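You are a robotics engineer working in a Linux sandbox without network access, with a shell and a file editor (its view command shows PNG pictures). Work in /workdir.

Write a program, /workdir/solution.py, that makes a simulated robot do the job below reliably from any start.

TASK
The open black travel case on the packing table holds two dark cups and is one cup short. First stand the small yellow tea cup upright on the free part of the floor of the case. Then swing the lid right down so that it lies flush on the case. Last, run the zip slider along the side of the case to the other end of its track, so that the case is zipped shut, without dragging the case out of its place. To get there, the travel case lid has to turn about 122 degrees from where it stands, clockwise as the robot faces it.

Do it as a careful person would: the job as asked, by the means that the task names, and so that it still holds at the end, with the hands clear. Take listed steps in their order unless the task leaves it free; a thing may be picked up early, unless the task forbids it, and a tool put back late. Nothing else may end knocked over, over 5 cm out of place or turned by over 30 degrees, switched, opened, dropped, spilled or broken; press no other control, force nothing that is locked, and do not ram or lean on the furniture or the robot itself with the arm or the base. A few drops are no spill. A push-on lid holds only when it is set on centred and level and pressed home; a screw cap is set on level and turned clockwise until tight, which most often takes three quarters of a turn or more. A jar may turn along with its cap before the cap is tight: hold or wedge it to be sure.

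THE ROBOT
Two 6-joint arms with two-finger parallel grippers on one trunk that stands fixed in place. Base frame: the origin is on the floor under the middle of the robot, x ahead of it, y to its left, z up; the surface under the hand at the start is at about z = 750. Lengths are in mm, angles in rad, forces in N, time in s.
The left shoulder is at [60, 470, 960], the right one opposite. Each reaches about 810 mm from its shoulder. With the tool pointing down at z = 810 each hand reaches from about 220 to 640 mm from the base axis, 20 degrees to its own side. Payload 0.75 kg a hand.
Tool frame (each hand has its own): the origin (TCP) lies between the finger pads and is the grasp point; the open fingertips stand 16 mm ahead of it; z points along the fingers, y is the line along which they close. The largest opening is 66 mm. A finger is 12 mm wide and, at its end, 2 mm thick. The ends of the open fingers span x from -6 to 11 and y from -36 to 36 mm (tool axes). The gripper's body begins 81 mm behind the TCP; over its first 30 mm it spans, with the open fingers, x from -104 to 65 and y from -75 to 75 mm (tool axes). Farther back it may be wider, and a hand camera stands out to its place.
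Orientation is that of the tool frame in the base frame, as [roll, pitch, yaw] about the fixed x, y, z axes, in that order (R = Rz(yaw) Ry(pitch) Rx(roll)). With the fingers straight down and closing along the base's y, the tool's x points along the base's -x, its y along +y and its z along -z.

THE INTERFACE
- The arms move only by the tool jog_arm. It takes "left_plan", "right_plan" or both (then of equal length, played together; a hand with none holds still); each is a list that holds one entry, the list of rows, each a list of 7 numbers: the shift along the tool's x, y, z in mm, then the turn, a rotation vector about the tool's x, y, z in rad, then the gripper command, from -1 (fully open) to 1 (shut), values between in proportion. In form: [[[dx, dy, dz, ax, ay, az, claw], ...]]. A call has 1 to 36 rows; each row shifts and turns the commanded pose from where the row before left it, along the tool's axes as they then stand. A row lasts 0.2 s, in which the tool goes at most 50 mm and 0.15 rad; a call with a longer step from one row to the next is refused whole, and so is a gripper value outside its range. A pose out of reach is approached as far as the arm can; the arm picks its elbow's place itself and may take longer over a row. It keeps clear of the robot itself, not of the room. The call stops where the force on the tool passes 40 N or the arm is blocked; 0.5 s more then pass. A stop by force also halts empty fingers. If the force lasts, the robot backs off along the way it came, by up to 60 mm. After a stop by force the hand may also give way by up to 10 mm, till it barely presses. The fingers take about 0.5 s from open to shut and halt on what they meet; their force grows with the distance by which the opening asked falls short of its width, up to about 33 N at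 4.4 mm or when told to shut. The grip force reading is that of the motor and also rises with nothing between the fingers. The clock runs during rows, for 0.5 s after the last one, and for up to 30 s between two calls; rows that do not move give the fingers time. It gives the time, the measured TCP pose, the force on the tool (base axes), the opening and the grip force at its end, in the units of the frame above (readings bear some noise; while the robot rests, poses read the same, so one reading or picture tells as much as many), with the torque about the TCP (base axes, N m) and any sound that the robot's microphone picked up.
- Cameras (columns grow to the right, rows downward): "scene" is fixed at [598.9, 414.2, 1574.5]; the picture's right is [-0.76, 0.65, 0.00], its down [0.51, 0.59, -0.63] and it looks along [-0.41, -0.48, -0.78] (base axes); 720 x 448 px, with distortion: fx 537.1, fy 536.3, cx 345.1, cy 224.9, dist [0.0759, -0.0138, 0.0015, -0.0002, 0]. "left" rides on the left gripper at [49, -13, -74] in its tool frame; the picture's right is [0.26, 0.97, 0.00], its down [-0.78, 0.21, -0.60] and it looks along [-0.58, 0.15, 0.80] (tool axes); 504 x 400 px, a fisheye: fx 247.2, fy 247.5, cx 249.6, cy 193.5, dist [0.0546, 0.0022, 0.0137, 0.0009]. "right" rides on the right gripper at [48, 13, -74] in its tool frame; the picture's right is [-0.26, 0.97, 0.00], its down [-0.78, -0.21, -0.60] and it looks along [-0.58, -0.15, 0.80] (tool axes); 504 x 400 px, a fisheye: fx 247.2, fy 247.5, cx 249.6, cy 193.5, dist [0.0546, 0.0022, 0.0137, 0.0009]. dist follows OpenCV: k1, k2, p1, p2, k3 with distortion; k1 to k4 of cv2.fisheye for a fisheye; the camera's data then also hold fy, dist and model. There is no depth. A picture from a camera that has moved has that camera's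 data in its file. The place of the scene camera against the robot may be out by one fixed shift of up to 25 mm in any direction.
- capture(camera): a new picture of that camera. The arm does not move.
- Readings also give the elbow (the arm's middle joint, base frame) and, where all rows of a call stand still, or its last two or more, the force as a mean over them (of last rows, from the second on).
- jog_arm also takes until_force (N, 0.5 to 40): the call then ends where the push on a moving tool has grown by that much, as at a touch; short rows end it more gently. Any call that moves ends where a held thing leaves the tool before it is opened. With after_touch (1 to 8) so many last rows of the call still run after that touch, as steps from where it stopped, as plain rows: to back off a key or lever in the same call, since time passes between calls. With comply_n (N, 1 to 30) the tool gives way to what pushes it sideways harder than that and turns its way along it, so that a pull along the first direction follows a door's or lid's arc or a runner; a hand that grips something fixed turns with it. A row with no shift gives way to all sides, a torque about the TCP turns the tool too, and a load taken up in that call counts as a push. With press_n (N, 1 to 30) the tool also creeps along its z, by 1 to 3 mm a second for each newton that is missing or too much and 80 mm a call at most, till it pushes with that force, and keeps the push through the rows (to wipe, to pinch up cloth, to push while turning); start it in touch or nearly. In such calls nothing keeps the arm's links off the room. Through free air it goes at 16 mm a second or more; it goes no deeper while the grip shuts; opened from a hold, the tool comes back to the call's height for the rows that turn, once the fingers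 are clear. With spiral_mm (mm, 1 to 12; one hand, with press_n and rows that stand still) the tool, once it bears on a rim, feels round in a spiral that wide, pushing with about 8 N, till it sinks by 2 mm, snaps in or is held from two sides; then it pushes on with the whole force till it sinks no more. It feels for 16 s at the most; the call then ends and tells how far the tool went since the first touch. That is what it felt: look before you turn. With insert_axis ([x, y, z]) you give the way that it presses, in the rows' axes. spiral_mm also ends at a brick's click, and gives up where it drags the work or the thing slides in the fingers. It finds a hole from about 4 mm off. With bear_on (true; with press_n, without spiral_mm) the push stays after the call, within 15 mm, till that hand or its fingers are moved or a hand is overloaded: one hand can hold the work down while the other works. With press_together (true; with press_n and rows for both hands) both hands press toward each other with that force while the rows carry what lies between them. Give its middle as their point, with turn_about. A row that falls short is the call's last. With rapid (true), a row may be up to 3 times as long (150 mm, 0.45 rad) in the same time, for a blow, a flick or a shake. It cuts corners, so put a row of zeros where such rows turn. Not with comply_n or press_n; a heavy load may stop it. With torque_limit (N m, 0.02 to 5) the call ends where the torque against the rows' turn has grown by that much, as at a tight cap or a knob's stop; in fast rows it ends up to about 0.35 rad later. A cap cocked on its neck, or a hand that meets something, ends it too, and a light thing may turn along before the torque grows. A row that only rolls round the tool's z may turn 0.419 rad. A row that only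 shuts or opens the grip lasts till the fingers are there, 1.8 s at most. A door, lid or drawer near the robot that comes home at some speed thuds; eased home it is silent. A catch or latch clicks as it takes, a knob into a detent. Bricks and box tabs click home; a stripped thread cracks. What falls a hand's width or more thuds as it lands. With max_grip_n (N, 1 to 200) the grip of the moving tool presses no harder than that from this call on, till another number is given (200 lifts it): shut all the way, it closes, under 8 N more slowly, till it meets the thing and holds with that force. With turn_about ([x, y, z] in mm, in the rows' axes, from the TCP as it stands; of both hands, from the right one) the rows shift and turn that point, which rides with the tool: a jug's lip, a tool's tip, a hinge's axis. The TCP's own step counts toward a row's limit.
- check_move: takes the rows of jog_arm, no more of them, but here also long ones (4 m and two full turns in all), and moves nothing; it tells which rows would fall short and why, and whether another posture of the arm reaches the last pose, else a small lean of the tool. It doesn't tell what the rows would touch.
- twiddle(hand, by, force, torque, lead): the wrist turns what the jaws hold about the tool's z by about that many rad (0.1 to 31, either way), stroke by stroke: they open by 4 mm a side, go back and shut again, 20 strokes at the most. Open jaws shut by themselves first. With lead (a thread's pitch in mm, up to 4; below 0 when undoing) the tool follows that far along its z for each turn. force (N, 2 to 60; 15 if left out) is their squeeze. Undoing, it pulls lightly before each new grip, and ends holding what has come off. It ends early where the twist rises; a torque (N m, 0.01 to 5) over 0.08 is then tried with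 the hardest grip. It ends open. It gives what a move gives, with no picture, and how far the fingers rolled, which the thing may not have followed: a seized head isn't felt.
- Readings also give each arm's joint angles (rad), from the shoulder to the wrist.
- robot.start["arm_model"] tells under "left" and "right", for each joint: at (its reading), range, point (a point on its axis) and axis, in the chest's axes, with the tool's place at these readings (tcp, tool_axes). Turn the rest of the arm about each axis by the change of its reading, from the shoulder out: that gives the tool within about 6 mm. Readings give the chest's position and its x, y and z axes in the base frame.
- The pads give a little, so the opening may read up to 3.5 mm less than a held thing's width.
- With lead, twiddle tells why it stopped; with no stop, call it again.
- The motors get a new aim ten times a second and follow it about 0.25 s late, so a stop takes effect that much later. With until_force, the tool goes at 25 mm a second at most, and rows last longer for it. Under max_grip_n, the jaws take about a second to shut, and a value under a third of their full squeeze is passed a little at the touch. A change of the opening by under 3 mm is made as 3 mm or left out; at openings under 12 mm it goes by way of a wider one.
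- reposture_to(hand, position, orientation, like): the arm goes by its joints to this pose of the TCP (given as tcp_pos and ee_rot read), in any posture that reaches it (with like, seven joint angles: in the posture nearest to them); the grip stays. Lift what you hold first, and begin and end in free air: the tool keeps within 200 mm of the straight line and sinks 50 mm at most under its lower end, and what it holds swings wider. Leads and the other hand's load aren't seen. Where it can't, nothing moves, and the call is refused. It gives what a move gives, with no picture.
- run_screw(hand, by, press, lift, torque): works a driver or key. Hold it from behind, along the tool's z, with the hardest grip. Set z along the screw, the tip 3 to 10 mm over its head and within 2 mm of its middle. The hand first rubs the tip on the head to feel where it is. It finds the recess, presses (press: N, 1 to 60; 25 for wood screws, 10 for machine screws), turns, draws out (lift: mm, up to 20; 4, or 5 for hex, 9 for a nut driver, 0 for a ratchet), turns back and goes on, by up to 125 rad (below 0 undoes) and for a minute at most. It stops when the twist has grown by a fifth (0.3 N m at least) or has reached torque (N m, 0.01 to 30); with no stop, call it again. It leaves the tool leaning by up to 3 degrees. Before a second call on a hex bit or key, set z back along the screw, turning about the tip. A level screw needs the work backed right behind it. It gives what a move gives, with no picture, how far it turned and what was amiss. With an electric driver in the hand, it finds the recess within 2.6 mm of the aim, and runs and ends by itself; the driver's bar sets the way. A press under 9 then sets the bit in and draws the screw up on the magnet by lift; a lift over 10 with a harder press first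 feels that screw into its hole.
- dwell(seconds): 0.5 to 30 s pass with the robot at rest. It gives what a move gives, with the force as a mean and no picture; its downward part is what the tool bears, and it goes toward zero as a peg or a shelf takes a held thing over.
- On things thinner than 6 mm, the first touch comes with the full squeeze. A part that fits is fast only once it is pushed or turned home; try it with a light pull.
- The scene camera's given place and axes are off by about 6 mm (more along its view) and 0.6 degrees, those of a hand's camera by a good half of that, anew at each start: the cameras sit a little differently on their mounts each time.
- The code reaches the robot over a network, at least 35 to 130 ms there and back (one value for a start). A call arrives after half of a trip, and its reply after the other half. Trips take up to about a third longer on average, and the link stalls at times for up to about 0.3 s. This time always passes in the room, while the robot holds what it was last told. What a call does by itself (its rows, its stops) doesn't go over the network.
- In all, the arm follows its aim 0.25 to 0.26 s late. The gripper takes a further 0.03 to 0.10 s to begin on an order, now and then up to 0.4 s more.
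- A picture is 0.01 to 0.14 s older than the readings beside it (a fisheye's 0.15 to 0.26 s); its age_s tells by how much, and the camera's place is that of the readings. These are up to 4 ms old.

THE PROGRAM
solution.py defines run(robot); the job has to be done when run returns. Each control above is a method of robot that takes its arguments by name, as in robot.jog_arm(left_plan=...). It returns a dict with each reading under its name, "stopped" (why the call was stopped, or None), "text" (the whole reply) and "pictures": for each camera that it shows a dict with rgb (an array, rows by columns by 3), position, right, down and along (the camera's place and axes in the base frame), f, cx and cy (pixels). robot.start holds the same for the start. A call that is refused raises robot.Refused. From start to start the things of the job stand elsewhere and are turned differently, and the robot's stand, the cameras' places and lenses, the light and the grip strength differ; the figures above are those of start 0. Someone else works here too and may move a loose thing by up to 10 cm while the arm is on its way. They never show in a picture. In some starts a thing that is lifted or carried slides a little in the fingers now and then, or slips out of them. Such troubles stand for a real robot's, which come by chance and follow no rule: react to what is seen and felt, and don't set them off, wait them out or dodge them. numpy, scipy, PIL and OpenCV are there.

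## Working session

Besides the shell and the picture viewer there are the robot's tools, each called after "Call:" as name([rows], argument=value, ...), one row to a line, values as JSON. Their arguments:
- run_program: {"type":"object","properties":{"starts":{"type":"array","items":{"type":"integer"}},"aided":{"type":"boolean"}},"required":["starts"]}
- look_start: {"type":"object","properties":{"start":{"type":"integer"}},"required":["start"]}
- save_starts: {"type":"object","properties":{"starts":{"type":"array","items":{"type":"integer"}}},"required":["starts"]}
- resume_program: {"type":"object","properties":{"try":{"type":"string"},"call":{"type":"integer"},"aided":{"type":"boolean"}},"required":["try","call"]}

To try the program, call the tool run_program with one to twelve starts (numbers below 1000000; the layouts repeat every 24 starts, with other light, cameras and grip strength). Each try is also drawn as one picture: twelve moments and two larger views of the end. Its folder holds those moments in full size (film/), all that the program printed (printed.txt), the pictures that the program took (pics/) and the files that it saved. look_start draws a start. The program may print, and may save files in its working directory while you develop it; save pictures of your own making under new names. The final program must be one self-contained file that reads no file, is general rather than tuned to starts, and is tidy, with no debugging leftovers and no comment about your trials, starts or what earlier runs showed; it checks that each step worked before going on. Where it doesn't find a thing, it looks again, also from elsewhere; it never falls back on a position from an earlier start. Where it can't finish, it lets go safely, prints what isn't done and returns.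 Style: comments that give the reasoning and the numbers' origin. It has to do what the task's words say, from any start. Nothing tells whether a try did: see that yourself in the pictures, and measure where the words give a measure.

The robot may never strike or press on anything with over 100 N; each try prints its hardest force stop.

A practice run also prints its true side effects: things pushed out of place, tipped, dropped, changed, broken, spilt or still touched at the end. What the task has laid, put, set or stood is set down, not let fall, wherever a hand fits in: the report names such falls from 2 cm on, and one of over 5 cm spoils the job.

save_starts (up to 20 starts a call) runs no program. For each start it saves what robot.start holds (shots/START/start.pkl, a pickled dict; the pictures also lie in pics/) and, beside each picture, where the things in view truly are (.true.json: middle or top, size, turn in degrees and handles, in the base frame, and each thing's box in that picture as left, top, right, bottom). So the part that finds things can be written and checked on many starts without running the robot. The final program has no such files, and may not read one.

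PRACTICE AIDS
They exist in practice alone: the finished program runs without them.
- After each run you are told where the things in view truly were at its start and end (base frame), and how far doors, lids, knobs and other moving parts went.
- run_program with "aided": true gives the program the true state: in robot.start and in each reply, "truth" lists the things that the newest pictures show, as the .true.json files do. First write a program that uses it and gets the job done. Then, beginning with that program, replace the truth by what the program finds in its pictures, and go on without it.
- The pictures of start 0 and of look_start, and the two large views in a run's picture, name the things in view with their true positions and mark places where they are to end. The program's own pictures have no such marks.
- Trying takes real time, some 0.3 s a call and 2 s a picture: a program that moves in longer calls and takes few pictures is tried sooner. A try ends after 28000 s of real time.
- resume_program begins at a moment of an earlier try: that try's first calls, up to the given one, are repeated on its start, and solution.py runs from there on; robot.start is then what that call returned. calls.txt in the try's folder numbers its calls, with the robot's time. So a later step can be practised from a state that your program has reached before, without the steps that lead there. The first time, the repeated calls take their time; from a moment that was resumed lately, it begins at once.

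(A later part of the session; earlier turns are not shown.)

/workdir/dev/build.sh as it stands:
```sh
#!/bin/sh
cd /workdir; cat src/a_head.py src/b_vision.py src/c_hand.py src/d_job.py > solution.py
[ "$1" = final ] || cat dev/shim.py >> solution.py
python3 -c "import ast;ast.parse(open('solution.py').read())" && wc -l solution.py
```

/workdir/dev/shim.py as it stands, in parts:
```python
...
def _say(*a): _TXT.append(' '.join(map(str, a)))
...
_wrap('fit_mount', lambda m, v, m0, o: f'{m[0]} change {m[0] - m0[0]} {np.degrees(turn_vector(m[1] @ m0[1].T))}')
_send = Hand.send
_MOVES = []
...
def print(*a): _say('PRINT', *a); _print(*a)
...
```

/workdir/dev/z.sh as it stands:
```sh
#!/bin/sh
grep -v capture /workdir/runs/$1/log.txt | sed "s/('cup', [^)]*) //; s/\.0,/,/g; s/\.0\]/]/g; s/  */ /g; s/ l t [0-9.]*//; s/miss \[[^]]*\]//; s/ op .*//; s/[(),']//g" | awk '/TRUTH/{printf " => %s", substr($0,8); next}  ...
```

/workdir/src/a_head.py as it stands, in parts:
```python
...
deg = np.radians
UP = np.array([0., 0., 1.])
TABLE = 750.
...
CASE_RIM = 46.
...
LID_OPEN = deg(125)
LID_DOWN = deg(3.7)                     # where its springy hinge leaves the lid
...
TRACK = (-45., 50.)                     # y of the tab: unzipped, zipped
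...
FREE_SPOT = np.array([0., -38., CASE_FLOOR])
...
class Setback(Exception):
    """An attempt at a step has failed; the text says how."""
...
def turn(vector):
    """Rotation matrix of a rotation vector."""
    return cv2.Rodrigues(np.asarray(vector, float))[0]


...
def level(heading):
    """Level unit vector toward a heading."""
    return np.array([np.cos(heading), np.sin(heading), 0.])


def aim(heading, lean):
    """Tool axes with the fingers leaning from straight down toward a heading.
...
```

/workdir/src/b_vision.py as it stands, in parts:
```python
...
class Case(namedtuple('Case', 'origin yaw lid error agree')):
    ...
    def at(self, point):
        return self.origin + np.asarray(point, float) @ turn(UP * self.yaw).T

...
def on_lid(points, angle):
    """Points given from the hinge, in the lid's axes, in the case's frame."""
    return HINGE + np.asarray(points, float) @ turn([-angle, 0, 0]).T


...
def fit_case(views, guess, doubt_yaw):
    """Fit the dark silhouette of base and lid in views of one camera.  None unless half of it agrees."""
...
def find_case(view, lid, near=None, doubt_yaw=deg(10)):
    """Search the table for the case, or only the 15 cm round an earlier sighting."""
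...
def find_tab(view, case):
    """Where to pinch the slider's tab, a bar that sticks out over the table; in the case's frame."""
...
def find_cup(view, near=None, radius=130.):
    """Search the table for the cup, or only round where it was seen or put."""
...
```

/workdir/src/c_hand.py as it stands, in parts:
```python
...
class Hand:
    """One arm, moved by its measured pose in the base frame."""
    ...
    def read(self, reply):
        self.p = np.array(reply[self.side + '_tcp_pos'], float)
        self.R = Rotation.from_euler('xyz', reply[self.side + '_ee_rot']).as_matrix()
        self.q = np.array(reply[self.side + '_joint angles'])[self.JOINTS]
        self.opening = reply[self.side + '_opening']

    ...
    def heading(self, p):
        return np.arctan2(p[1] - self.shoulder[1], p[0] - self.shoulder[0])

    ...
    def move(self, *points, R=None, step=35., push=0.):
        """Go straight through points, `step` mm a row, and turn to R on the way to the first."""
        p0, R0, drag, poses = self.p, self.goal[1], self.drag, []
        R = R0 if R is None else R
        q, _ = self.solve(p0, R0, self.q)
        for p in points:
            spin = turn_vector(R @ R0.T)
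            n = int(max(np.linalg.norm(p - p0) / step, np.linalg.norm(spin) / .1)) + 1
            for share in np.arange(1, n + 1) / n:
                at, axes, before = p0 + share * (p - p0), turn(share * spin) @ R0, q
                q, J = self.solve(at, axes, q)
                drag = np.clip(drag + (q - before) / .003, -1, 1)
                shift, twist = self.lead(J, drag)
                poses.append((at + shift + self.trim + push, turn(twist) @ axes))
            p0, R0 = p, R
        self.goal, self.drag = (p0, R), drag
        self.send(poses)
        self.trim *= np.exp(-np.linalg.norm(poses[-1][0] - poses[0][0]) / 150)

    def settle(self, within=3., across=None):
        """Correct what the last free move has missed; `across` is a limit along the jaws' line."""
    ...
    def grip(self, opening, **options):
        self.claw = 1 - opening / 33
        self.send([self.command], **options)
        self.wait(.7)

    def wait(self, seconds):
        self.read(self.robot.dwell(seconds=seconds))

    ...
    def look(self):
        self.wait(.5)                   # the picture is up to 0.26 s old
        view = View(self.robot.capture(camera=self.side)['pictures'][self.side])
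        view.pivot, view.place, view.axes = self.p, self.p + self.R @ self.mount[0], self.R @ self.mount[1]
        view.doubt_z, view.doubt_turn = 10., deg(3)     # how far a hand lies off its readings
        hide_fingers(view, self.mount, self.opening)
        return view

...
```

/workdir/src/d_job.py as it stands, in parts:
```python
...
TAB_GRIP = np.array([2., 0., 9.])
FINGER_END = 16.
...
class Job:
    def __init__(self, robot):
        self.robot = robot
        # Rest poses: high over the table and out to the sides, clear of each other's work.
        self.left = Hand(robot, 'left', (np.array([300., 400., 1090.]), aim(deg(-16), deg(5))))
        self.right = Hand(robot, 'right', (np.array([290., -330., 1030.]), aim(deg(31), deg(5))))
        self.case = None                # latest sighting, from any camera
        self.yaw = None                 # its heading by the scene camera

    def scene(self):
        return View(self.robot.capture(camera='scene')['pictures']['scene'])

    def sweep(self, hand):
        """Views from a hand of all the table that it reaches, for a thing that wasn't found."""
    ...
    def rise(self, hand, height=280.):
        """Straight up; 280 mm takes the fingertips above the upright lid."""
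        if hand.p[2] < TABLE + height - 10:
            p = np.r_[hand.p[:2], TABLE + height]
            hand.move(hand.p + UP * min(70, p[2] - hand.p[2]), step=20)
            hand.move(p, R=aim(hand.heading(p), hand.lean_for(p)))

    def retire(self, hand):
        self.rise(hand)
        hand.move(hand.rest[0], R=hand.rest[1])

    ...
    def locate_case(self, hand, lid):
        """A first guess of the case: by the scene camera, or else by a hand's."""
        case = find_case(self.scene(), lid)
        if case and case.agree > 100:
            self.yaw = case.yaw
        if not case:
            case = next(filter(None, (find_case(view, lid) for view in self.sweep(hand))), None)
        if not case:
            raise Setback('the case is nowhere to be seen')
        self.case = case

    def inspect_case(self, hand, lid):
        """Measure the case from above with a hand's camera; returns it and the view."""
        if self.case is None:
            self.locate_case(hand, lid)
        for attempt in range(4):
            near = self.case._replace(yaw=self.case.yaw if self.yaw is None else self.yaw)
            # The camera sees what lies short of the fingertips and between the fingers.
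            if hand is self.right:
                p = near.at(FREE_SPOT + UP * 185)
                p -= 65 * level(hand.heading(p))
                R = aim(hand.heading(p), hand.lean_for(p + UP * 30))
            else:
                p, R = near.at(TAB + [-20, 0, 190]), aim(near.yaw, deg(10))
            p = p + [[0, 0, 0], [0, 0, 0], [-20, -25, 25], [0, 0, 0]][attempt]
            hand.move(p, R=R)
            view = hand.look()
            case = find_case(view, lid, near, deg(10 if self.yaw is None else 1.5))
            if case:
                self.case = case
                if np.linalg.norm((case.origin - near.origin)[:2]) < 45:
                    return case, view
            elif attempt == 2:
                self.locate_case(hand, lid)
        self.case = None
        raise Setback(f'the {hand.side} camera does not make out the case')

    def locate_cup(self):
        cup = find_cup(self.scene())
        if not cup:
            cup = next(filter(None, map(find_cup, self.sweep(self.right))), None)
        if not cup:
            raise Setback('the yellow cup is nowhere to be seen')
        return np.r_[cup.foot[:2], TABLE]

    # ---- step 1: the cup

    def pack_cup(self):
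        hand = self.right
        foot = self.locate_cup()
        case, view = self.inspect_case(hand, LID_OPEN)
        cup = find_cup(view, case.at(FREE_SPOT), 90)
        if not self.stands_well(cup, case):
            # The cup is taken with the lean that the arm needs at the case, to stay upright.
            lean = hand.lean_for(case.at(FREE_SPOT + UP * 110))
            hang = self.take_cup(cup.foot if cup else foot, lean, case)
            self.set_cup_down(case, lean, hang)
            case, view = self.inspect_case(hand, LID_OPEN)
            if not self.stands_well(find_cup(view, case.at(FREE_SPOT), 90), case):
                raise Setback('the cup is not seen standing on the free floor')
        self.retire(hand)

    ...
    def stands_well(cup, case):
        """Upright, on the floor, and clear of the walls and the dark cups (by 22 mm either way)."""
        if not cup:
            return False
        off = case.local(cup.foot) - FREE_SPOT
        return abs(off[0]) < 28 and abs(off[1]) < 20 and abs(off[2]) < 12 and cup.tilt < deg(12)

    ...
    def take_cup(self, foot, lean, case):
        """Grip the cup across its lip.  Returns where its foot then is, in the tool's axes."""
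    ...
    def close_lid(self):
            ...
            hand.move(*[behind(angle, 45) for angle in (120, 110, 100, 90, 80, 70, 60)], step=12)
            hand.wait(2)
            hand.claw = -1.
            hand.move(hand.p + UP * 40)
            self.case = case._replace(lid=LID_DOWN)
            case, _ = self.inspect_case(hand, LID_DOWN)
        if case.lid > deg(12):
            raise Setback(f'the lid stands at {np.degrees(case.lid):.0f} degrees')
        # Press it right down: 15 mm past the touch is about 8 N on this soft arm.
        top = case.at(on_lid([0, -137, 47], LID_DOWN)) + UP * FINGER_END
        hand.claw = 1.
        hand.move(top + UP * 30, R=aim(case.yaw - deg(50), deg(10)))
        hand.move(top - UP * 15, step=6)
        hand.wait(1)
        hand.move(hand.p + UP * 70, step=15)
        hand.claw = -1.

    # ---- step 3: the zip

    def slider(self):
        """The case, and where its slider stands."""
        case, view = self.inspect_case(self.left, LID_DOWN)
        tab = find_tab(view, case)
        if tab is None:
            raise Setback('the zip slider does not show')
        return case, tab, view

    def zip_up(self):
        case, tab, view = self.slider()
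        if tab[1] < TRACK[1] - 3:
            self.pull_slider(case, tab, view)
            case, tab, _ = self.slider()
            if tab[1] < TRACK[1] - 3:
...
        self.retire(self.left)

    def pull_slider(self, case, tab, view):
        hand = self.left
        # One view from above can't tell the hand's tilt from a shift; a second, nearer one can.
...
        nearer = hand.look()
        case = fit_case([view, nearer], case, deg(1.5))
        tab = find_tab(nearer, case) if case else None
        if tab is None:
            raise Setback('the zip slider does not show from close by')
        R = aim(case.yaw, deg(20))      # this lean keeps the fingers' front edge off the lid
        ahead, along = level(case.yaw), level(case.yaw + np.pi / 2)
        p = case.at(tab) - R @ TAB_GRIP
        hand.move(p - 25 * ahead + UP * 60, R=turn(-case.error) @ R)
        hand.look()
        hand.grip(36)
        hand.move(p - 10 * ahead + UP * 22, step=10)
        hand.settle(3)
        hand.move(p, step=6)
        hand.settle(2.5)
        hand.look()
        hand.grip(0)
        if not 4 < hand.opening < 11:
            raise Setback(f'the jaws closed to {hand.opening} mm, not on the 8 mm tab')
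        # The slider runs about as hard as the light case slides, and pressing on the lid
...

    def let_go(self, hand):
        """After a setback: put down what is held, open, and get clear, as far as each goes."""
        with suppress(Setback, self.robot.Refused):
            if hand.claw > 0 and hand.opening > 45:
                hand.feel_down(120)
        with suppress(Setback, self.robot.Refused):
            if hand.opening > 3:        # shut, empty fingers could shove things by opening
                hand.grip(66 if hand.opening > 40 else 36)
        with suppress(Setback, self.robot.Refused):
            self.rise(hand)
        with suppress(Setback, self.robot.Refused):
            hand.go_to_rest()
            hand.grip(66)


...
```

```bash
cd /workdir; python3 - <<'E'
s=open('src/d_job.py').read()

a=s.index("    def slider(self):"); b=s.index("    def let_go(self, hand):")
s=s[:a]+'''    def slider(self):
        """The case, its slider's tab and the view; glare can hide the tab from one place."""
        for aside in ([0, 0, 0], [25, 0, -50], [-25, 25, -30], [10, -30, -30]):
            case, view = self.inspect_case(self.left, LID_DOWN, aside)
            tab = find_tab(view, case)
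            if tab is not None:
                return case, tab, view
        raise Setback('the zip slider does not show')

    def zip_up(self):
        case, tab, view = self.slider()
        # From above, the tab's place along the track reads true within 2 mm.
        if tab[1] < TRACK[1] - 2.5:
            self.pinch_tab(case, tab, view)
            self.pull_tab(case.yaw, TRACK[1] - max(tab[1], TRACK[0]))
            case, tab, _ = self.slider()
            if tab[1] < TRACK[1] - 2.5:
                raise Setback(f'the slider is {TRACK[1] - tab[1]:.0f} mm short of the end')
        self.retire(self.left)

    def pinch_tab(self, case, tab, view):
        hand = self.left
        # One view from above can't tell the hand's tilt from a shift; a second, nearer one can.
        hand.move(case.at(tab + UP * 100), R=aim(case.yaw, deg(12)))
        nearer = hand.look()
        case = fit_case([view, nearer], case, deg(1.5))
        if not case:
            raise Setback('the case does not show from close by')
        seen = find_tab(nearer, case)
        R = aim(case.yaw, deg(20))      # this lean keeps the fingers' front edge off the lid
        p, ahead = case.at(tab if seen is None else seen) - R @ TAB_GRIP, level(case.yaw)
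        hand.move(p - 25 * ahead + UP * 60, R=turn(-case.error) @ R)
        hand.grip(36)
        hand.move(p - 10 * ahead + UP * 22, step=10)
        hand.settle(3)
        hand.move(p, step=6)
        hand.settle(2.5)
        hand.grip(0)
        if not 4 < hand.opening < 11:
            raise Setback(f'the jaws closed to {hand.opening} mm, not on the 8 mm tab')

    def pull_tab(self, yaw, way):
        """The slider runs about as hard as the light case slides, and pressing on the lid would
        clamp it.  So the pinch keeps the case from turning, and bears down on the tab for the
        friction that holds the case: aiming 11 mm low gives 6 N, half of what would tip it."""
        hand, along = self.left, level(yaw + np.pi / 2)
        start, place = hand.p, self.case_place(LID_DOWN)
        bear, lag, dragged = 11., 6., 0.        # the soft arm trails by `lag` under the pull
        for _ in range(9):
            rest = way + 4 + dragged - (hand.p - start) @ along     # 4 mm more, to get right home
            goal = np.r_[hand.p[:2], max(hand.p[2], start[2] - 4)] + min(rest, 20) * along
            hand.move(goal, step=8, push=lag * along - bear * UP)
            if rest <= 20 or hand.opening < 4:
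                break
            lag = np.clip(lag + (goal - hand.p) @ along, 2, 11)
            now = None if place is None else self.case_place(LID_DOWN)
            if now is not None and (now - place) @ along > dragged + 3:
                dragged, bear = (now - place) @ along, min(bear + 4, 19)
        hand.grip(40)
        hand.claw = -1.
        hand.move(hand.p - 30 * level(yaw) + UP * 60, step=15)

'''+s[b:]

s=s.replace('''        self.yaw = None                 # its heading by the scene camera
''','''        self.yaw = None                 # its heading by the scene camera
''')
s=s.replace('''    def inspect_case(self, hand, lid):
''','''    def case_place(self, lid):
        """Where the case appears to the scene camera: off by a fixed shift, but steady to 1 mm."""
        view = self.scene()
        case = find_case(view, lid, self.case)
        if not case:
            return None
        ray = (case.at(UP * CASE_RIM) - view.place) @ turn(case.error)
        return view.place + ray * (TABLE + CASE_RIM - view.place[2]) / ray[2]

    def inspect_case(self, hand, lid, aside=(0, 0, 0)):
''')
s=s.replace("p = p + [[0, 0, 0], [0, 0, 0], [-20, -25, 25], [0, 0, 0]][attempt]\n            hand.move(p, R=R)","hand.move(p + ([-20, -25, 25] if attempt == 2 else aside), R=R)")
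s=s.replace('''            hand.move(hand.p + UP * min(70, p[2] - hand.p[2]), step=20)
''','''            if hand.p[2] < TABLE + 150:
                hand.move(hand.p + UP * 70, step=20)
''')
a=s.index("        # Press it right down"); b=s.index("    # ---- step 3")
s=s[:a]+'''        # Press it right down: 12 mm past the touch is about 6 N on this soft arm.  Under that
        # load the fingertips would slip outward and shove the case, so the stroke slants inward.
        top = case.at(on_lid([0, -137, 47], LID_DOWN)) + UP * FINGER_END
        slant = UP + .35 * level(hand.heading(top))
        hand.claw = 1.
        hand.move(top + 30 * slant, R=aim(hand.heading(top), deg(10)))
        hand.move(top - 12 * slant, step=6)
        hand.wait(1)
        hand.move(hand.p + UP * 70, step=15)
        hand.claw = -1.

'''+s[b:]

a=s.index("    def locate_cup(self):"); b=s.index("    # ---- step 1")
s=s[:a]+s[b:]
s=s.replace('''        foot = self.locate_cup()
        case, view = self.inspect_case(hand, LID_OPEN)
        cup = find_cup(view, case.at(FREE_SPOT), 90)
        if not self.stands_well(cup, case):
''','''        from_afar = find_cup(self.scene())      # before the arm can hide it
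        case, view = self.inspect_case(hand, LID_OPEN)
        cup = find_cup(view, case.at(FREE_SPOT), 90)
        if not self.stands_well(cup, case):
            cup = cup or from_afar or next(filter(None, map(find_cup, self.sweep(hand))), None)
            if not cup:
                raise Setback('the yellow cup is nowhere to be seen')
''')
s=s.replace("hang = self.take_cup(cup.foot if cup else foot, lean, case)","hang = self.take_cup(np.r_[cup.foot[:2], TABLE], lean, case)")
open('src/d_job.py','w').write(s)
s=open('src/c_hand.py').read()
s=s.replace('''"""Go straight through points, `step` mm a row, and turn to R on the way to the first."""''','''"""Go straight through points, `step` mm a row, and turn to R on the way to the first.

        `push` offsets the aim, for a force on what the hand touches.
        """''')
open('src/c_hand.py','w').write(s)
E
cat > dev/sum.py <<'E'
"""one line per run: setbacks, true end state, largest case shift"""
import sys,re,pickle,numpy as np
for run in sys.argv[1:]:
    t=open(run+'/log.txt').read()
    cs=[np.array(eval(m[0]))[:2] for m in re.findall(r"\('case', (\[[^]]*\]), ([-\d.]+)",t)]
    marks={}
    for key,tag in(('Done: standing','cup'),('Done: closing','lid')):
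        i=t.find(key); m=re.search(r"\('case', (\[[^]]*\])",t[i:]) if i>0 else None
        if m: marks[tag]=(np.array(eval(m[1]))[:2]-cs[0]).astype(int).tolist()
    cups=[eval(c) for c in re.findall(r"\('cup', (\[[^]]*\])",t)]
    moved=[c for c in cups if c[2]<770 and np.hypot(c[0]-cups[0][0],c[1]-cups[0][1])>3]
    if cs: print(run[5:],marks,'end',(cs[-1]-cs[0]).astype(int).tolist(),'max',int(max(np.linalg.norm(c-cs[0]) for c in cs)),'cup',(np.array(cups[-1][:2])-cs[-1]).astype(int).tolist(),'moved' if moved else '',moved[-1] if moved else '')
    for l in t.split('\n'):
        if 'Setback' in l or 'STOP' in l or 'Trace' in l or 'Not done' in l or 'calibrated' in l: print('    ',l[:140])
E
dev/build.sh; python3 dev/sum.py runs/021*
```

```text
1017 solution.py
021_start0 {'cup': [0, 0], 'lid': [2, -3]} end [8, 20] max 21 cup [-3, -35] moved [227.0, -211.0, 767.0]
     PRINT Setback in running the zip: the slider is 19 mm short of the end
021_start2 {'cup': [0, 0], 'lid': [3, -3]} end [-3, 29] max 29 cup [-5, -36]  
     PRINT Setback in running the zip: the slider is 35 mm short of the end
021_start3 {'cup': [0, 0], 'lid': [3, -3]} end [8, 0] max 8 cup [-3, -39]  
     PRINT Setback in running the zip: the zip slider does not show from close by
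     PRINT Setback in running the zip: the zip slider does not show from close by
     PRINT Setback in running the zip: the slider is 3 mm short of the end
021_start4 {'cup': [0, 0], 'lid': [2, -3]} end [11, 2] max 11 cup [3, -39]  
021_start6 {'cup': [0, -1], 'lid': [3, -4]} end [6, -2] max 6 cup [1, -37]  
021_start8 {'cup': [0, 0], 'lid': [4, -4]} end [2, 6] max 6 cup [-3, -37] moved [330.0, -128.0, 767.0]
     PRINT Setback in running the zip: the slider is 9 mm short of the end
```

Call:
run_program(starts=[2,3,11,12,13,14], aided=true)

```text
start 2: the program ran to its end; ended at 130 s after 102 calls; force stops 0; side effects: none; picture: runs/023_start2/film.png
truly, at the start (base frame, mm): tea cup middle [395.0, -221.0, 767.0], turned 43.0 degrees; travel case top [400.0, 100.0, 755.0], turned 1.0 degrees; travel case lid middle [399.0, 295.0, 868.0], turned to 125.0 degrees (shut 0.0, open 125.0); zip slider middle [301.0, 55.0, 798.0], slid to 95.0 (shut 0.0, open 95.0); travel case middle [400.0, 100.0, 773.0], turned 0.0 degrees; tea cup middle [368.0, 140.0, 771.0], turned 1.0 degrees; tea cup middle [432.0, 135.0, 771.0], turned 1.0 degrees; dial middle [530.0, 350.0, 798.0], turned to 0.0 degrees (shut 0.0, open 355.0); tea timer middle [530.0, 350.0, 767.0], turned -90.0 degrees; pressed tea button middle [530.0, -125.0, 761.0], turned -90.0 degrees; tea dish middle [530.0, -140.0, 759.0], turned -90.0 degrees; pressed tea button middle [530.0, -155.0, 761.0], turned -90.0 degrees
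truly, at the end (base frame, mm): travel case lid middle [403.0, 98.0, 836.0], turned to 3.9 degrees (shut 0.0, open 125.0); zip slider middle [308.0, 152.0, 798.0], slid to 0.0 (shut 0.0, open 95.0); small gift box lid middle [560.0, -470.0, 837.0], turned -88.0 degrees; tasting bowl middle [540.0, -290.0, 773.0], turned -90.0 degrees; dial middle [530.0, 350.0, 798.0], turned to 0.0 degrees (shut 0.0, open 355.0); tea scale tare button middle [514.0, 465.0, 769.0], slid to -0.0 (shut 0.0, open 2.0); tea timer middle [530.0, 350.0, 767.0], turned -90.0 degrees; small gift box middle [560.0, -470.0, 798.0], turned -88.0 degrees; pressed tea button middle [530.0, -155.0, 761.0], turned -90.0 degrees; tea dish middle [530.0, -140.0, 759.0], turned -90.0 degrees; pressed tea button middle [530.0, -125.0, 761.0], turned -90.0 degrees
truly, parts that move: travel case lid turns from 0 (shut) to 125 (open) degrees: 125 at the start, 2.6 to 125 on the way, 3.9 at the end; zip slider slides from 0 (shut) to 95 (open) mm: 95 at the start, -0 to 95 on the way, 0 at the end; dial turns from 0 (shut) to 355 (open) degrees: 0 at the start, 0 to 0 on the way, 0 at the end; tea scale tare button slides from 0 (shut) to 2 (open) mm: -0 at the start, -0 to -0 on the way, -0 at the end
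Done: standing the cup in the case
Done: closing the lid
Done: running the zip

start 3: the program ran to its end; ended at 126 s after 105 calls; force stops 0; side effects: none; picture: runs/023_start3/film.png
truly, at the start (base frame, mm): tea cup middle [376.0, -205.0, 767.0], turned 83.0 degrees; travel case top [400.0, 50.0, 755.0], turned 1.0 degrees; travel case lid middle [399.0, 245.0, 868.0], turned to 125.0 degrees (shut 0.0, open 125.0); zip slider middle [301.0, 5.0, 798.0], slid to 95.0 (shut 0.0, open 95.0); tea cup middle [368.0, 90.0, 771.0], turned 1.0 degrees; travel case middle [400.0, 50.0, 773.0], turned 0.0 degrees; tea cup middle [432.0, 85.0, 771.0], turned 1.0 degrees; dial middle [530.0, 300.0, 798.0], turned to 0.0 degrees (shut 0.0, open 355.0); pressed tea button middle [530.0, -175.0, 761.0], turned -90.0 degrees; tea dish middle [530.0, -190.0, 759.0], turned -90.0 degrees; pressed tea button middle [530.0, -205.0, 761.0], turned -90.0 degrees
truly, at the end (base frame, mm): travel case lid middle [400.0, 60.0, 835.0], turned to 3.6 degrees (shut 0.0, open 125.0); zip slider middle [302.0, 108.0, 798.0], slid to -0.0 (shut 0.0, open 95.0); tasting bowl middle [540.0, -340.0, 773.0], turned -90.0 degrees; small gift box lid middle [560.0, -520.0, 837.0], turned -88.0 degrees; dial middle [530.0, 300.0, 798.0], turned to 0.0 degrees (shut 0.0, open 355.0); pressed tea button middle [530.0, -205.0, 761.0], turned -90.0 degrees; tea dish middle [530.0, -190.0, 759.0], turned -90.0 degrees; pressed tea button middle [530.0, -175.0, 761.0], turned -90.0 degrees; small gift box middle [560.0, -520.0, 798.0], turned -88.0 degrees
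truly, parts that move: travel case lid turns from 0 (shut) to 125 (open) degrees: 125 at the start, 2.2 to 125 on the way, 3.6 at the end; zip slider slides from 0 (shut) to 95 (open) mm: 95 at the start, -0 to 95 on the way, -0 at the end; dial turns from 0 (shut) to 355 (open) degrees: 0 at the start, 0 to 0 on the way, 0 at the end; tea scale tare button slides from 0 (shut) to 2 (open) mm: -0 at the start, -0 to -0 on the way, -0 at the end
Done: standing the cup in the case
Done: closing the lid
Done: running the zip

start 11: the program ran to its end; ended at 176 s after 141 calls; force stops 0; side effects: none; picture: runs/023_start11/film.png
truly, at the start (base frame, mm): tea cup middle [255.0, -44.0, 767.0], turned -179.0 degrees; travel case top [400.0, 100.0, 755.0], turned 1.0 degrees; travel case lid middle [399.0, 295.0, 868.0], turned to 125.0 degrees (shut 0.0, open 125.0); zip slider middle [301.0, 55.0, 798.0], slid to 95.0 (shut 0.0, open 95.0); dial middle [530.0, 350.0, 798.0], turned to 0.0 degrees (shut 0.0, open 355.0); tea timer middle [530.0, 350.0, 767.0], turned -90.0 degrees; tea cup middle [368.0, 140.0, 771.0], turned 1.0 degrees; tea scale tare button middle [514.0, 465.0, 769.0], slid to -0.0 (shut 0.0, open 2.0); tea cup middle [432.0, 135.0, 771.0], turned 1.0 degrees; small gift box lid middle [560.0, -470.0, 837.0], turned -88.0 degrees; travel case middle [400.0, 100.0, 773.0], turned 0.0 degrees
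truly, at the end (base frame, mm): travel case lid middle [395.0, 103.0, 835.0], turned to 3.6 degrees (shut 0.0, open 125.0); zip slider middle [297.0, 152.0, 798.0], slid to 0.0 (shut 0.0, open 95.0); small gift box lid middle [560.0, -470.0, 837.0], turned -88.0 degrees; tasting bowl middle [540.0, -290.0, 773.0], turned -90.0 degrees; dial middle [530.0, 350.0, 798.0], turned to 0.0 degrees (shut 0.0, open 355.0); tea scale tare button middle [514.0, 465.0, 769.0], slid to -0.0 (shut 0.0, open 2.0); tea timer middle [530.0, 350.0, 767.0], turned -90.0 degrees; small gift box middle [560.0, -470.0, 798.0], turned -88.0 degrees; pressed tea button middle [530.0, -155.0, 761.0], turned -90.0 degrees; tea dish middle [530.0, -140.0, 759.0], turned -90.0 degrees; pressed tea button middle [530.0, -125.0, 761.0], turned -90.0 degrees; travel case middle [396.0, 102.0, 773.0], turned 0.0 degrees
truly, parts that move: travel case lid turns from 0 (shut) to 125 (open) degrees: 125 at the start, 2.6 to 125 on the way, 3.6 at the end; zip slider slides from 0 (shut) to 95 (open) mm: 95 at the start, -0 to 95 on the way, 0 at the end; dial turns from 0 (shut) to 355 (open) degrees: 0 at the start, 0 to 0 on the way, 0 at the end; tea scale tare button slides from 0 (shut) to 2 (open) mm: -0 at the start, -0 to -0 on the way, -0 at the end
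Setback in standing the cup in the case: the right hand was stopped: stopped in row 6 (right hand): the held thing left the tool; the commanded pose is now the measured one
Done: standing the cup in the case
Done: closing the lid
Done: running the zip

start 12: the program ran to its end; ended at 134 s after 113 calls; force stops 0; side effects: none; picture: runs/023_start12/film.png
truly, at the start (base frame, mm): tea cup middle [344.0, -301.0, 767.0], turned 141.0 degrees; travel case top [450.0, 50.0, 755.0], turned 1.0 degrees; travel case lid middle [449.0, 245.0, 868.0], turned to 125.0 degrees (shut 0.0, open 125.0); zip slider middle [351.0, 5.0, 798.0], slid to 95.0 (shut 0.0, open 95.0); tea cup middle [418.0, 90.0, 771.0], turned 1.0 degrees; travel case middle [450.0, 50.0, 773.0], turned 0.0 degrees; tea cup middle [482.0, 85.0, 771.0], turned 1.0 degrees
truly, at the end (base frame, mm): travel case lid middle [448.0, 57.0, 836.0], turned to 3.9 degrees (shut 0.0, open 125.0); zip slider middle [350.0, 107.0, 798.0], slid to -0.0 (shut 0.0, open 95.0); tasting bowl middle [590.0, -340.0, 773.0], turned -90.0 degrees; tea scale tare button middle [564.0, 415.0, 769.0], slid to -0.0 (shut 0.0, open 2.0); dial middle [580.0, 300.0, 798.0], turned to 0.0 degrees (shut 0.0, open 355.0); pressed tea button middle [580.0, -205.0, 761.0], turned -90.0 degrees; small gift box lid middle [610.0, -520.0, 837.0], turned -88.0 degrees; tea dish middle [580.0, -190.0, 759.0], turned -90.0 degrees; pressed tea button middle [580.0, -175.0, 761.0], turned -90.0 degrees; tea timer middle [580.0, 300.0, 767.0], turned -90.0 degrees
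truly, parts that move: travel case lid turns from 0 (shut) to 125 (open) degrees: 125 at the start, 2.7 to 125 on the way, 3.9 at the end; zip slider slides from 0 (shut) to 95 (open) mm: 95 at the start, -0 to 95 on the way, -0 at the end; tea scale tare button slides from 0 (shut) to 2 (open) mm: -0 at the start, -0 to -0 on the way, -0 at the end; dial turns from 0 (shut) to 355 (open) degrees: 0 at the start, 0 to 0 on the way, 0 at the end
Done: standing the cup in the case
Done: closing the lid
Done: running the zip

start 13: the program ran to its end; ended at 138 s after 107 calls; force stops 0; side effects: none; picture: runs/023_start13/film.png
truly, at the start (base frame, mm): tea cup middle [273.0, -246.0, 767.0], turned -175.0 degrees; travel case top [400.0, 100.0, 755.0], turned 1.0 degrees; travel case lid middle [399.0, 295.0, 868.0], turned to 125.0 degrees (shut 0.0, open 125.0); zip slider middle [301.0, 55.0, 798.0], slid to 95.0 (shut 0.0, open 95.0); tea cup middle [368.0, 140.0, 771.0], turned 1.0 degrees; tea cup middle [432.0, 135.0, 771.0], turned 1.0 degrees; travel case middle [400.0, 100.0, 773.0], turned 0.0 degrees; pressed tea button middle [530.0, -125.0, 761.0], turned -90.0 degrees; pressed tea button middle [530.0, -155.0, 761.0], turned -90.0 degrees; tea dish middle [530.0, -140.0, 759.0], turned -90.0 degrees
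truly, at the end (base frame, mm): travel case lid middle [402.0, 103.0, 836.0], turned to 3.9 degrees (shut 0.0, open 125.0); zip slider middle [303.0, 150.0, 798.0], slid to 0.2 (shut 0.0, open 95.0); small gift box lid middle [560.0, -470.0, 837.0], turned -88.0 degrees; tasting bowl middle [540.0, -290.0, 773.0], turned -90.0 degrees; dial middle [530.0, 350.0, 798.0], turned to 0.0 degrees (shut 0.0, open 355.0); tea timer middle [530.0, 350.0, 767.0], turned -90.0 degrees; small gift box middle [560.0, -470.0, 798.0], turned -88.0 degrees; pressed tea button middle [530.0, -155.0, 761.0], turned -90.0 degrees; tea dish middle [530.0, -140.0, 759.0], turned -90.0 degrees; pressed tea button middle [530.0, -125.0, 761.0], turned -90.0 degrees
truly, parts that move: travel case lid turns from 0 (shut) to 125 (open) degrees: 125 at the start, 2.6 to 125 on the way, 3.9 at the end; zip slider slides from 0 (shut) to 95 (open) mm: 95 at the start, -0 to 95 on the way, 0.2 at the end; dial turns from 0 (shut) to 355 (open) degrees: 0 at the start, 0 to 0 on the way, 0 at the end; tea scale tare button slides from 0 (shut) to 2 (open) mm: -0 at the start, -0 to -0 on the way, -0 at the end
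Done: standing the cup in the case
Done: closing the lid
Done: running the zip

start 14: the program ran to its end; ended at 126 s after 107 calls; force stops 0; side effects: none; picture: runs/023_start14/film.png
truly, at the start (base frame, mm): tea cup middle [349.0, -235.0, 767.0], turned 48.0 degrees; travel case top [450.0, 50.0, 755.0], turned 1.0 degrees; travel case lid middle [449.0, 245.0, 868.0], turned to 125.0 degrees (shut 0.0, open 125.0); zip slider middle [351.0, 5.0, 798.0], slid to 95.0 (shut 0.0, open 95.0); tea cup middle [418.0, 90.0, 771.0], turned 1.0 degrees; tea cup middle [482.0, 85.0, 771.0], turned 1.0 degrees; travel case middle [450.0, 50.0, 773.0], turned 0.0 degrees; dial middle [580.0, 300.0, 798.0], turned to 0.0 degrees (shut 0.0, open 355.0); tea timer middle [580.0, 300.0, 767.0], turned -90.0 degrees
truly, at the end (base frame, mm): travel case lid middle [457.0, 65.0, 835.0], turned to 3.5 degrees (shut 0.0, open 125.0); zip slider middle [361.0, 117.0, 798.0], slid to 0.0 (shut 0.0, open 95.0); tasting bowl middle [590.0, -340.0, 773.0], turned -90.0 degrees; tea scale tare button middle [564.0, 415.0, 769.0], slid to -0.0 (shut 0.0, open 2.0); dial middle [580.0, 300.0, 798.0], turned to 0.0 degrees (shut 0.0, open 355.0); small gift box lid middle [610.0, -520.0, 837.0], turned -88.0 degrees; pressed tea button middle [580.0, -205.0, 761.0], turned -90.0 degrees; tea dish middle [580.0, -190.0, 759.0], turned -90.0 degrees; pressed tea button middle [580.0, -175.0, 761.0], turned -90.0 degrees; tea timer middle [580.0, 300.0, 767.0], turned -90.0 degrees
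truly, parts that move: travel case lid turns from 0 (shut) to 125 (open) degrees: 125 at the start, 2.7 to 125 on the way, 3.5 at the end; zip slider slides from 0 (shut) to 95 (open) mm: 95 at the start, -0 to 95 on the way, 0 at the end; dial turns from 0 (shut) to 355 (open) degrees: 0 at the start, 0 to 0 on the way, 0 at the end; tea scale tare button slides from 0 (shut) to 2 (open) mm: -0 at the start, -0 to -0 on the way, -0 at the end
Done: standing the cup in the case
Done: closing the lid
Done: running the zip
```

```bash
cd /workdir; python3 dev/sum.py runs/023*; for s in 14 3; do dev/z.sh 023_start$s | grep -E "pull_tab|pinch_tab|find_case" | tail -14 | cut -c1-140 | sed 's/<[a-z_]*//'; done; echo; grep -B8 -A14 STOPPED runs/023_start11/log.txt | sed 's/ F \[.*op/ op/; s/  */ /g' | cut -c1-130
```

```text
023_start11 {'cup': [0, 0], 'lid': [0, 0]} end [-4, 2] max 4 cup [-1, -39] moved [302.0, -112.0, 767.0]
       STOPPED clock: 55.2
     PRINT Setback in standing the cup in the case: the right hand was stopped: stopped in row 6 (right hand): the held thing left the tool; the 
023_start12 {'cup': [0, 0], 'lid': [-1, 1]} end [-2, 5] max 5 cup [0, -33] moved [387.0, -253.0, 767.0]
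023_start13 {'cup': [0, -3], 'lid': [1, -4]} end [2, 1] max 4 cup [-2, -37]  
023_start14 {'cup': [0, 0], 'lid': [0, 0]} end [8, 14] max 16 cup [-54, -19]  
023_start2 {'cup': [0, 0], 'lid': [0, 0]} end [3, -4] max 5 cup [-5, -34]  
023_start3 {'cup': [0, 0], 'lid': [0, 0]} end [1, 9] max 9 cup [-5, -40]  
89 move [342.9 33.6 802.1]  lead [ 4.4 0.4 11.8] F [6.2 -17.6 2.3] => lid 3.8 der 75.4 case [451 48 773] -2 0
 find_case [469.6 40.5 767.1] yawlid [-1.5 5.8] err [ 0.1 -0.6 0. ] n 130
91 move [343.5 53.2 802.2]  lead [ 4.2 1. 10.1] F [6.3 -17.3 2.6] => lid 3.8 der 56.1 case [451 48 773] -2 0
 find_case [470.1 39.9 766.4] yawlid [-1.7 5.8] err [ 0. -0.7 0. ] n 130
93 move [344. 73.1 802.5]  lead [4.2 1.4 8.6] F [5.4 -16.1 3.8] => lid 4.5 der 36.7 case [451 48 773] -2 0
 find_case [456.8 65.8 779.3] yawlid [-8.2 -2.9] err [ 1.4 -0.3 0.1] n 77
95 move [343.1 89.4 800.7]  lead [5.5 5.4 5.5] F [4 -14.7 6.5] => lid 5.5 der 20.8 case [450 47 776] -2 2
 find_case [420.2 84.6 769.3] yawlid [-4.2 1.9] err [2. 1.4 0. ] n 92
97 move [341.8 111.5 797.7]  lead [5.8 3.4 5.6] F [3.4 -15.6 1.9] => lid 3.8 der -0.0 case [449 48 780] -2 6
 find_case [447.1 69.1 769.4] yawlid [-12.4 -4.1] err [ 0.9 -0.4 0.1] n 70
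99 move [342.4 130.6 785.3]  lead [ 3.8 0.3 10.4] F [9.1 -15.1 -0.4]
100 grip [342.2 131.1 785. ] miss lead [ 4. -0.2 10.7] F [-0.2 0.3 0]
102 move [311.4 132.8 843.1]  lead [ 0.7 -4.5 16.4] F [7.7 -12.2 -6.8]
 find_case [447.2 79.2 744.8] yawlid [-0.8 2.9] err [1.3 0.7 2.9] n 95
87 move [293.5 20.2 797.1]  lead [ 4.7 -0.7 10.7] F [2.9 -16.2 1.5] => lid 3.8 der 72.4 case [400 51 774] 0 1
 find_case [414. 42.8 755.2] yawlid [0.4 3.8] err [ 0.2 0.3 -0. ] n 130
89 move [293.8 39.4 796.8]  lead [3.4 0.4 9. ] F [3.5 -15.7 1.5] => lid 3.9 der 52.6 case [400 51 774] 0 1
 find_case [414.1 43.4 755.3] yawlid [0.5 3.9] err [ 0.2 0.3 -0. ] n 130
91 move [293.5 59. 797. ]  lead [4. 1. 7.2] F [2.3 -14.6 2.7] => lid 4.7 der 33.0 case [400 51 774] 0 1
 find_case [390.1 42. 771.1] yawlid [ 0.8 -5.2] err [ 0.2 0.8 -0. ] n 72
93 move [293.2 78.3 797. ]  lead [3.8 2. 6.1] F [2.5 -13.6 3.1] => lid 5.5 der 13.6 case [400 51 774] 0 1
 find_case [413.1 46. 756.1] yawlid [0.7 5.4] err [0.4 0.3 0. ] n 129
95 move [293.2 97.6 796.8]  lead [3.4 3. 5. ] F [2.3 -15.6 2.3] => lid 3.8 der -0.0 case [400 57 774] 0 1
 find_case [383.4 46.3 776. ] yawlid [ 0.4 -5.8] err [ 0.1 1.4 -0. ] n 71
97 move [293.7 100.4 796.1]  lead [2.9 5. 1.3] F [2.8 -15.3 5.6]
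98 grip [295.4 104.5 795. ] miss lead [1.2 0.9 2.4] F [0.1 -0.9 3.5]
100 move [263.1 107.7 851.8]  lead [ 1.8 -6. 17.4] F [2.3 -4.3 -8.2]
 find_case [397.8 63.3 743.5] yawlid [-0.2 3.2] err [-1. 6. 1.6] n 88

 capture 45 right
 find_cup [ 297.3 -115.7 745.8] tilt 2.6
46 move<take_cup r t 45.6 [ 283.5 -136.1 783.5] miss [ 0.3 0.7 -0.8] lead [-0.5 1.5 0.5] op 66.0 0.1 
 capture 48 right
 find_cup [ 295.2 -112.5 745.8] tilt 2.3
49 move<take_cup r t 48.0 [ 285.8 -127.3 783.9] miss [-0.7 0.1 -1.2] lead [1.3 5.2 3.3] op 66.0 0.1 
50 move<take_cup r t 49.4 [ 295.4 -111.9 783.4] miss [-0.1 -0.5 -0.7] lead [1.7 4.7 4.2] op 66.0 0.1 
51 grip<take_cup r t 50.9 [ 295.8 -110.7 783.6] miss lead [1.3 3.5 4. ] op 56.3 19.5 
 STOPPED clock: 55.2
left_tcp_pos: [298.2, 400.1, 1090.4]
left_ee_rot: [-3.141, 0.092, 2.866]
left_force: [1.8, -0.1, 2.2]
left_wrist_torque: [0.02, 0.07, 0.0]
left_opening: 66.0
left_finger_force: 0.1
left_joint angles: [0.284, -0.422, 0.0, 1.887, 0.0, 1.585, 0.009]
left_elbow: [-6.2, 489.0, 1258.0]
right_tcp_pos: [295.5, -110.9, 848.8]
right_ee_rot: [-3.14, 0.349, -2.171]
right_force: [1.3, -0.3, -0.8]
right_wrist_torque: [0.07, 0.01, -0.04]
right_opening: 2.7
right_finger_force: 0.1
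```

View /workdir/runs/023_start11/film.png

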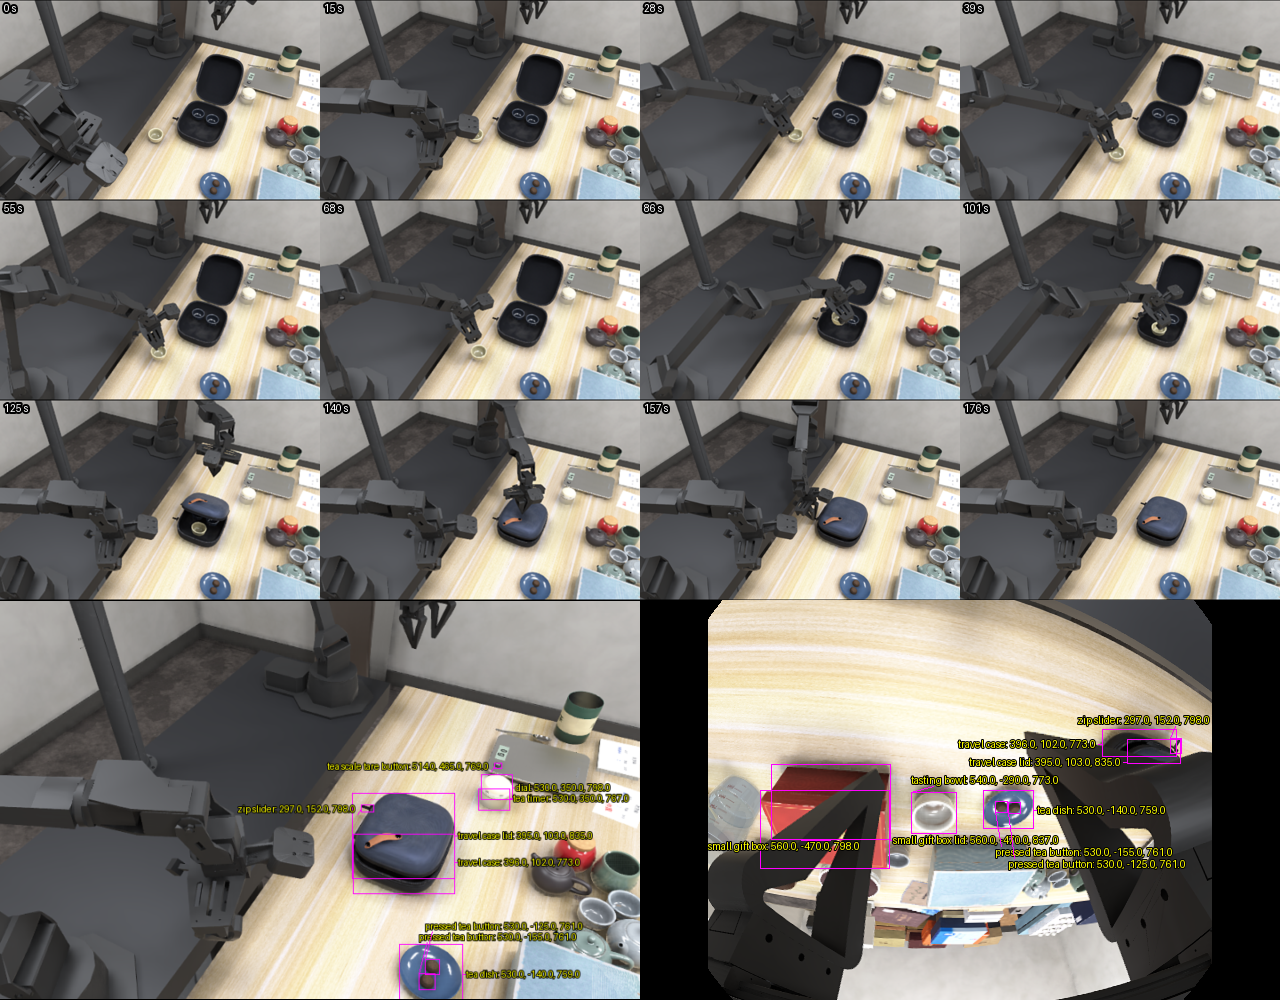

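```bash
cd /workdir; python3 - <<'E'
s=open('src/d_job.py').read()
a=s.index("    def pull_tab("); b=s.index("    def let_go(self, hand):")
s=s[:a]+'''    def pull_tab(self, yaw, way):
        """The slider runs about as hard as the light case slides, and pressing on the lid would
        clamp it.  So the pinch keeps the case from turning, and bears down on the tab for the
        friction that holds the case: aiming 9 mm low gives 5 N, and from 12 mm the case tips."""
        hand, along = self.left, level(yaw + np.pi / 2)
        start, place = hand.p, self.case_place()
        lag, dragged = 6., 0.           # the soft arm trails by `lag` under the pull
        for _ in range(10):
            rest = way + 4 - (hand.p - start) @ along       # 4 mm more, to get right home
            goal = np.r_[hand.p[:2], max(hand.p[2], start[2] - 8)] + min(rest, 17) * along
            hand.move(goal, step=9, push=lag * along - 9 * UP)
            if rest <= 17 or hand.opening < 4:
                break
            lag = np.clip(lag + (goal - hand.p) @ along, 2, 11)
            now = self.case_place()
            if place is not None and now is not None and np.linalg.norm(now - place) > 10:
                print('The case begins to slide; taking the slider anew.')
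                break
        hand.grip(40)
        hand.claw = -1.
        hand.move(hand.p - 30 * level(yaw) + UP * 60, step=15)

'''.replace("lag, dragged = 6., 0.           #","lag = 6.                        #")+s[b:]
a=s.index("    def case_place("); b=s.index("    def inspect_case(")
s=s[:a]+'''    def case_place(self):
        """Where the shut case appears to the scene camera: off by a fixed shift, but steady to
        1 mm.  None if an arm hides so much of it that the fit goes astray."""
        if not self.from_afar:
            return None
        view = self.scene()
        case = fit_case([view], self.from_afar._replace(lid=LID_DOWN), deg(3))
        if not case or abs(case.lid - LID_DOWN) > deg(3.5) or abs(case.origin[2] - self.from_afar.origin[2]) > 12:
            return None
        ray = (case.at(UP * CASE_RIM) - view.place) @ turn(case.error)
        return view.place + ray * (TABLE + CASE_RIM - view.place[2]) / ray[2]

'''+s[b:]
s=s.replace("""        self.yaw = None                 # its heading by the scene camera
""","""        self.from_afar = None           # a clear sighting by the scene camera
""")
s=s.replace("            self.yaw = case.yaw\n","            self.from_afar = case\n")
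s=s.replace("self.case._replace(yaw=self.case.yaw if self.yaw is None else self.yaw)","self.case._replace(yaw=(self.from_afar or self.case).yaw)")
s=s.replace("deg(10 if self.yaw is None else 1.5)","deg(1.5 if self.from_afar else 10)")
s=s.replace("        from_afar = find_cup(self.scene())","        guess = find_cup(self.scene())").replace("cup or from_afar or","cup or guess or")
open('src/d_job.py','w').write(s)
s=open('dev/shim.py').read()
s=s.replace("_send = Hand.send","""_cp = Job.case_place
def _c(self):
    r = _cp(self); _say('     place', r); return r
Job.case_place = _c
_send = Hand.send""")
open('dev/shim.py','w').write(s)
s=open('dev/sum.py').read()
s=s.replace("if 'Setback' in l or 'STOP' in l","if 'Setback' in l or 'slide;' in l")
s=s.replace("    for l in t.split","""    pl=re.findall(r'place (None|\\[[^]]*\\])',t); P=[np.array(p[1:-1].split(),float) for p in pl if p!='None']
    print('     places',len(P),'of',len(pl),'spread',P and round(max(np.linalg.norm(p-P[0]) for p in P),1),'tilt',max([0]+[int(x) for x in re.findall(r"\\('case', \\[[^]]*\\], [-\\d.]+, (\\d+)",t)]))
    for l in t.split""")
open('dev/sum.py','w').write(s)
E
dev/build.sh; dev/z.sh 023_start13 130 | sed -n '/set_cup_down/,/retire/p' | sed 's/F \[[^]]*\]//' | head -24
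```

```text
1025 solution.py
36 move<set_cup_down r t 38.5 [ 273. -245.6 858.7]  lead [ 3.9 7.2 12. ] 
37 move<set_cup_down r t 42.6 [396.5 57.4 858.2]  lead [ 1.8 6.8 10.3]  => lid 125.0 der 95.0 case [400 100 77
 find_cup [396. 56.1 822.6] tilt 0.9
40 move<set_cup_down r t 46.0 [394.7 58. 801.3]  lead [ 3.8 7.2 10.7] 
41 nudge<feel_down r t 46.9 [394.9 58.4 798. ] miss lead [ 3.6 6.8 11. ] 
42 nudge<feel_down r t 47.7 [395.9 60. 797.5] miss lead [2.6 5.2 8.5] 
43 nudge<feel_down r t 48.6 [396.1 60.8 796.4] miss lead [2.4 4.4 6.6] 
44 nudge<feel_down r t 49.4 [396.3 61.2 794.7] miss lead [2.2 4. 5.3] 
45 nudge<feel_down r t 50.3 [396.5 61.1 793.1] miss lead [2. 4.1 3.9] 
46 nudge<feel_down r t 51.1 [397.2 62.5 793.4] miss lead [1.3 2.7 0.6] 
47 nudge<feel_down r t 52.0 [397.5 63.2 793.1] miss lead [ 1. 2. -2.1] 
48 nudge<feel_down r t 52.8 [398.1 64.2 792.4] miss lead [ 0.4 1. -4.4] 
49 nudge<feel_down r t 53.6 [398.8 65.3 792.2] miss lead [-0.3 -0.1 -7.2] 
50 nudge<feel_down r t 54.5 [398.9 65.3 792.2] miss lead [-0.4 -0.1 -2.2] 
51 grip<set_cup_down r t 56.4 [398.6 65.2 792.3] miss lead [-0.1 -0. -2.3] 
53 move<set_cup_down r t 59.8 [391.1 55.4 853.9]  lead [ 1.3 4.8 30.6] 
54 move<inspect_case r t 61.2 [363. 4.6 942.3]  lead [ 2.9 2.2 31.9]  => lid 125.0 der 95.0 case [400 100 773] 0
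 find_case [396.9 97.6 752. ] yawlid [ 1.2 126.2] err [ 0.5 1.2 -0.5] n 131
 find_cup [398.2 60.3 758.5] tilt 0.6
57 move<rise r t 63.9 [ 363.2 2.4 1030.9]  lead [-0.6 -0.6 30.6] 
58 move<retire r t 66.5 [ 290.2 -329.7 1029.9]  lead [-2.7 -2.4 5.8] 
```

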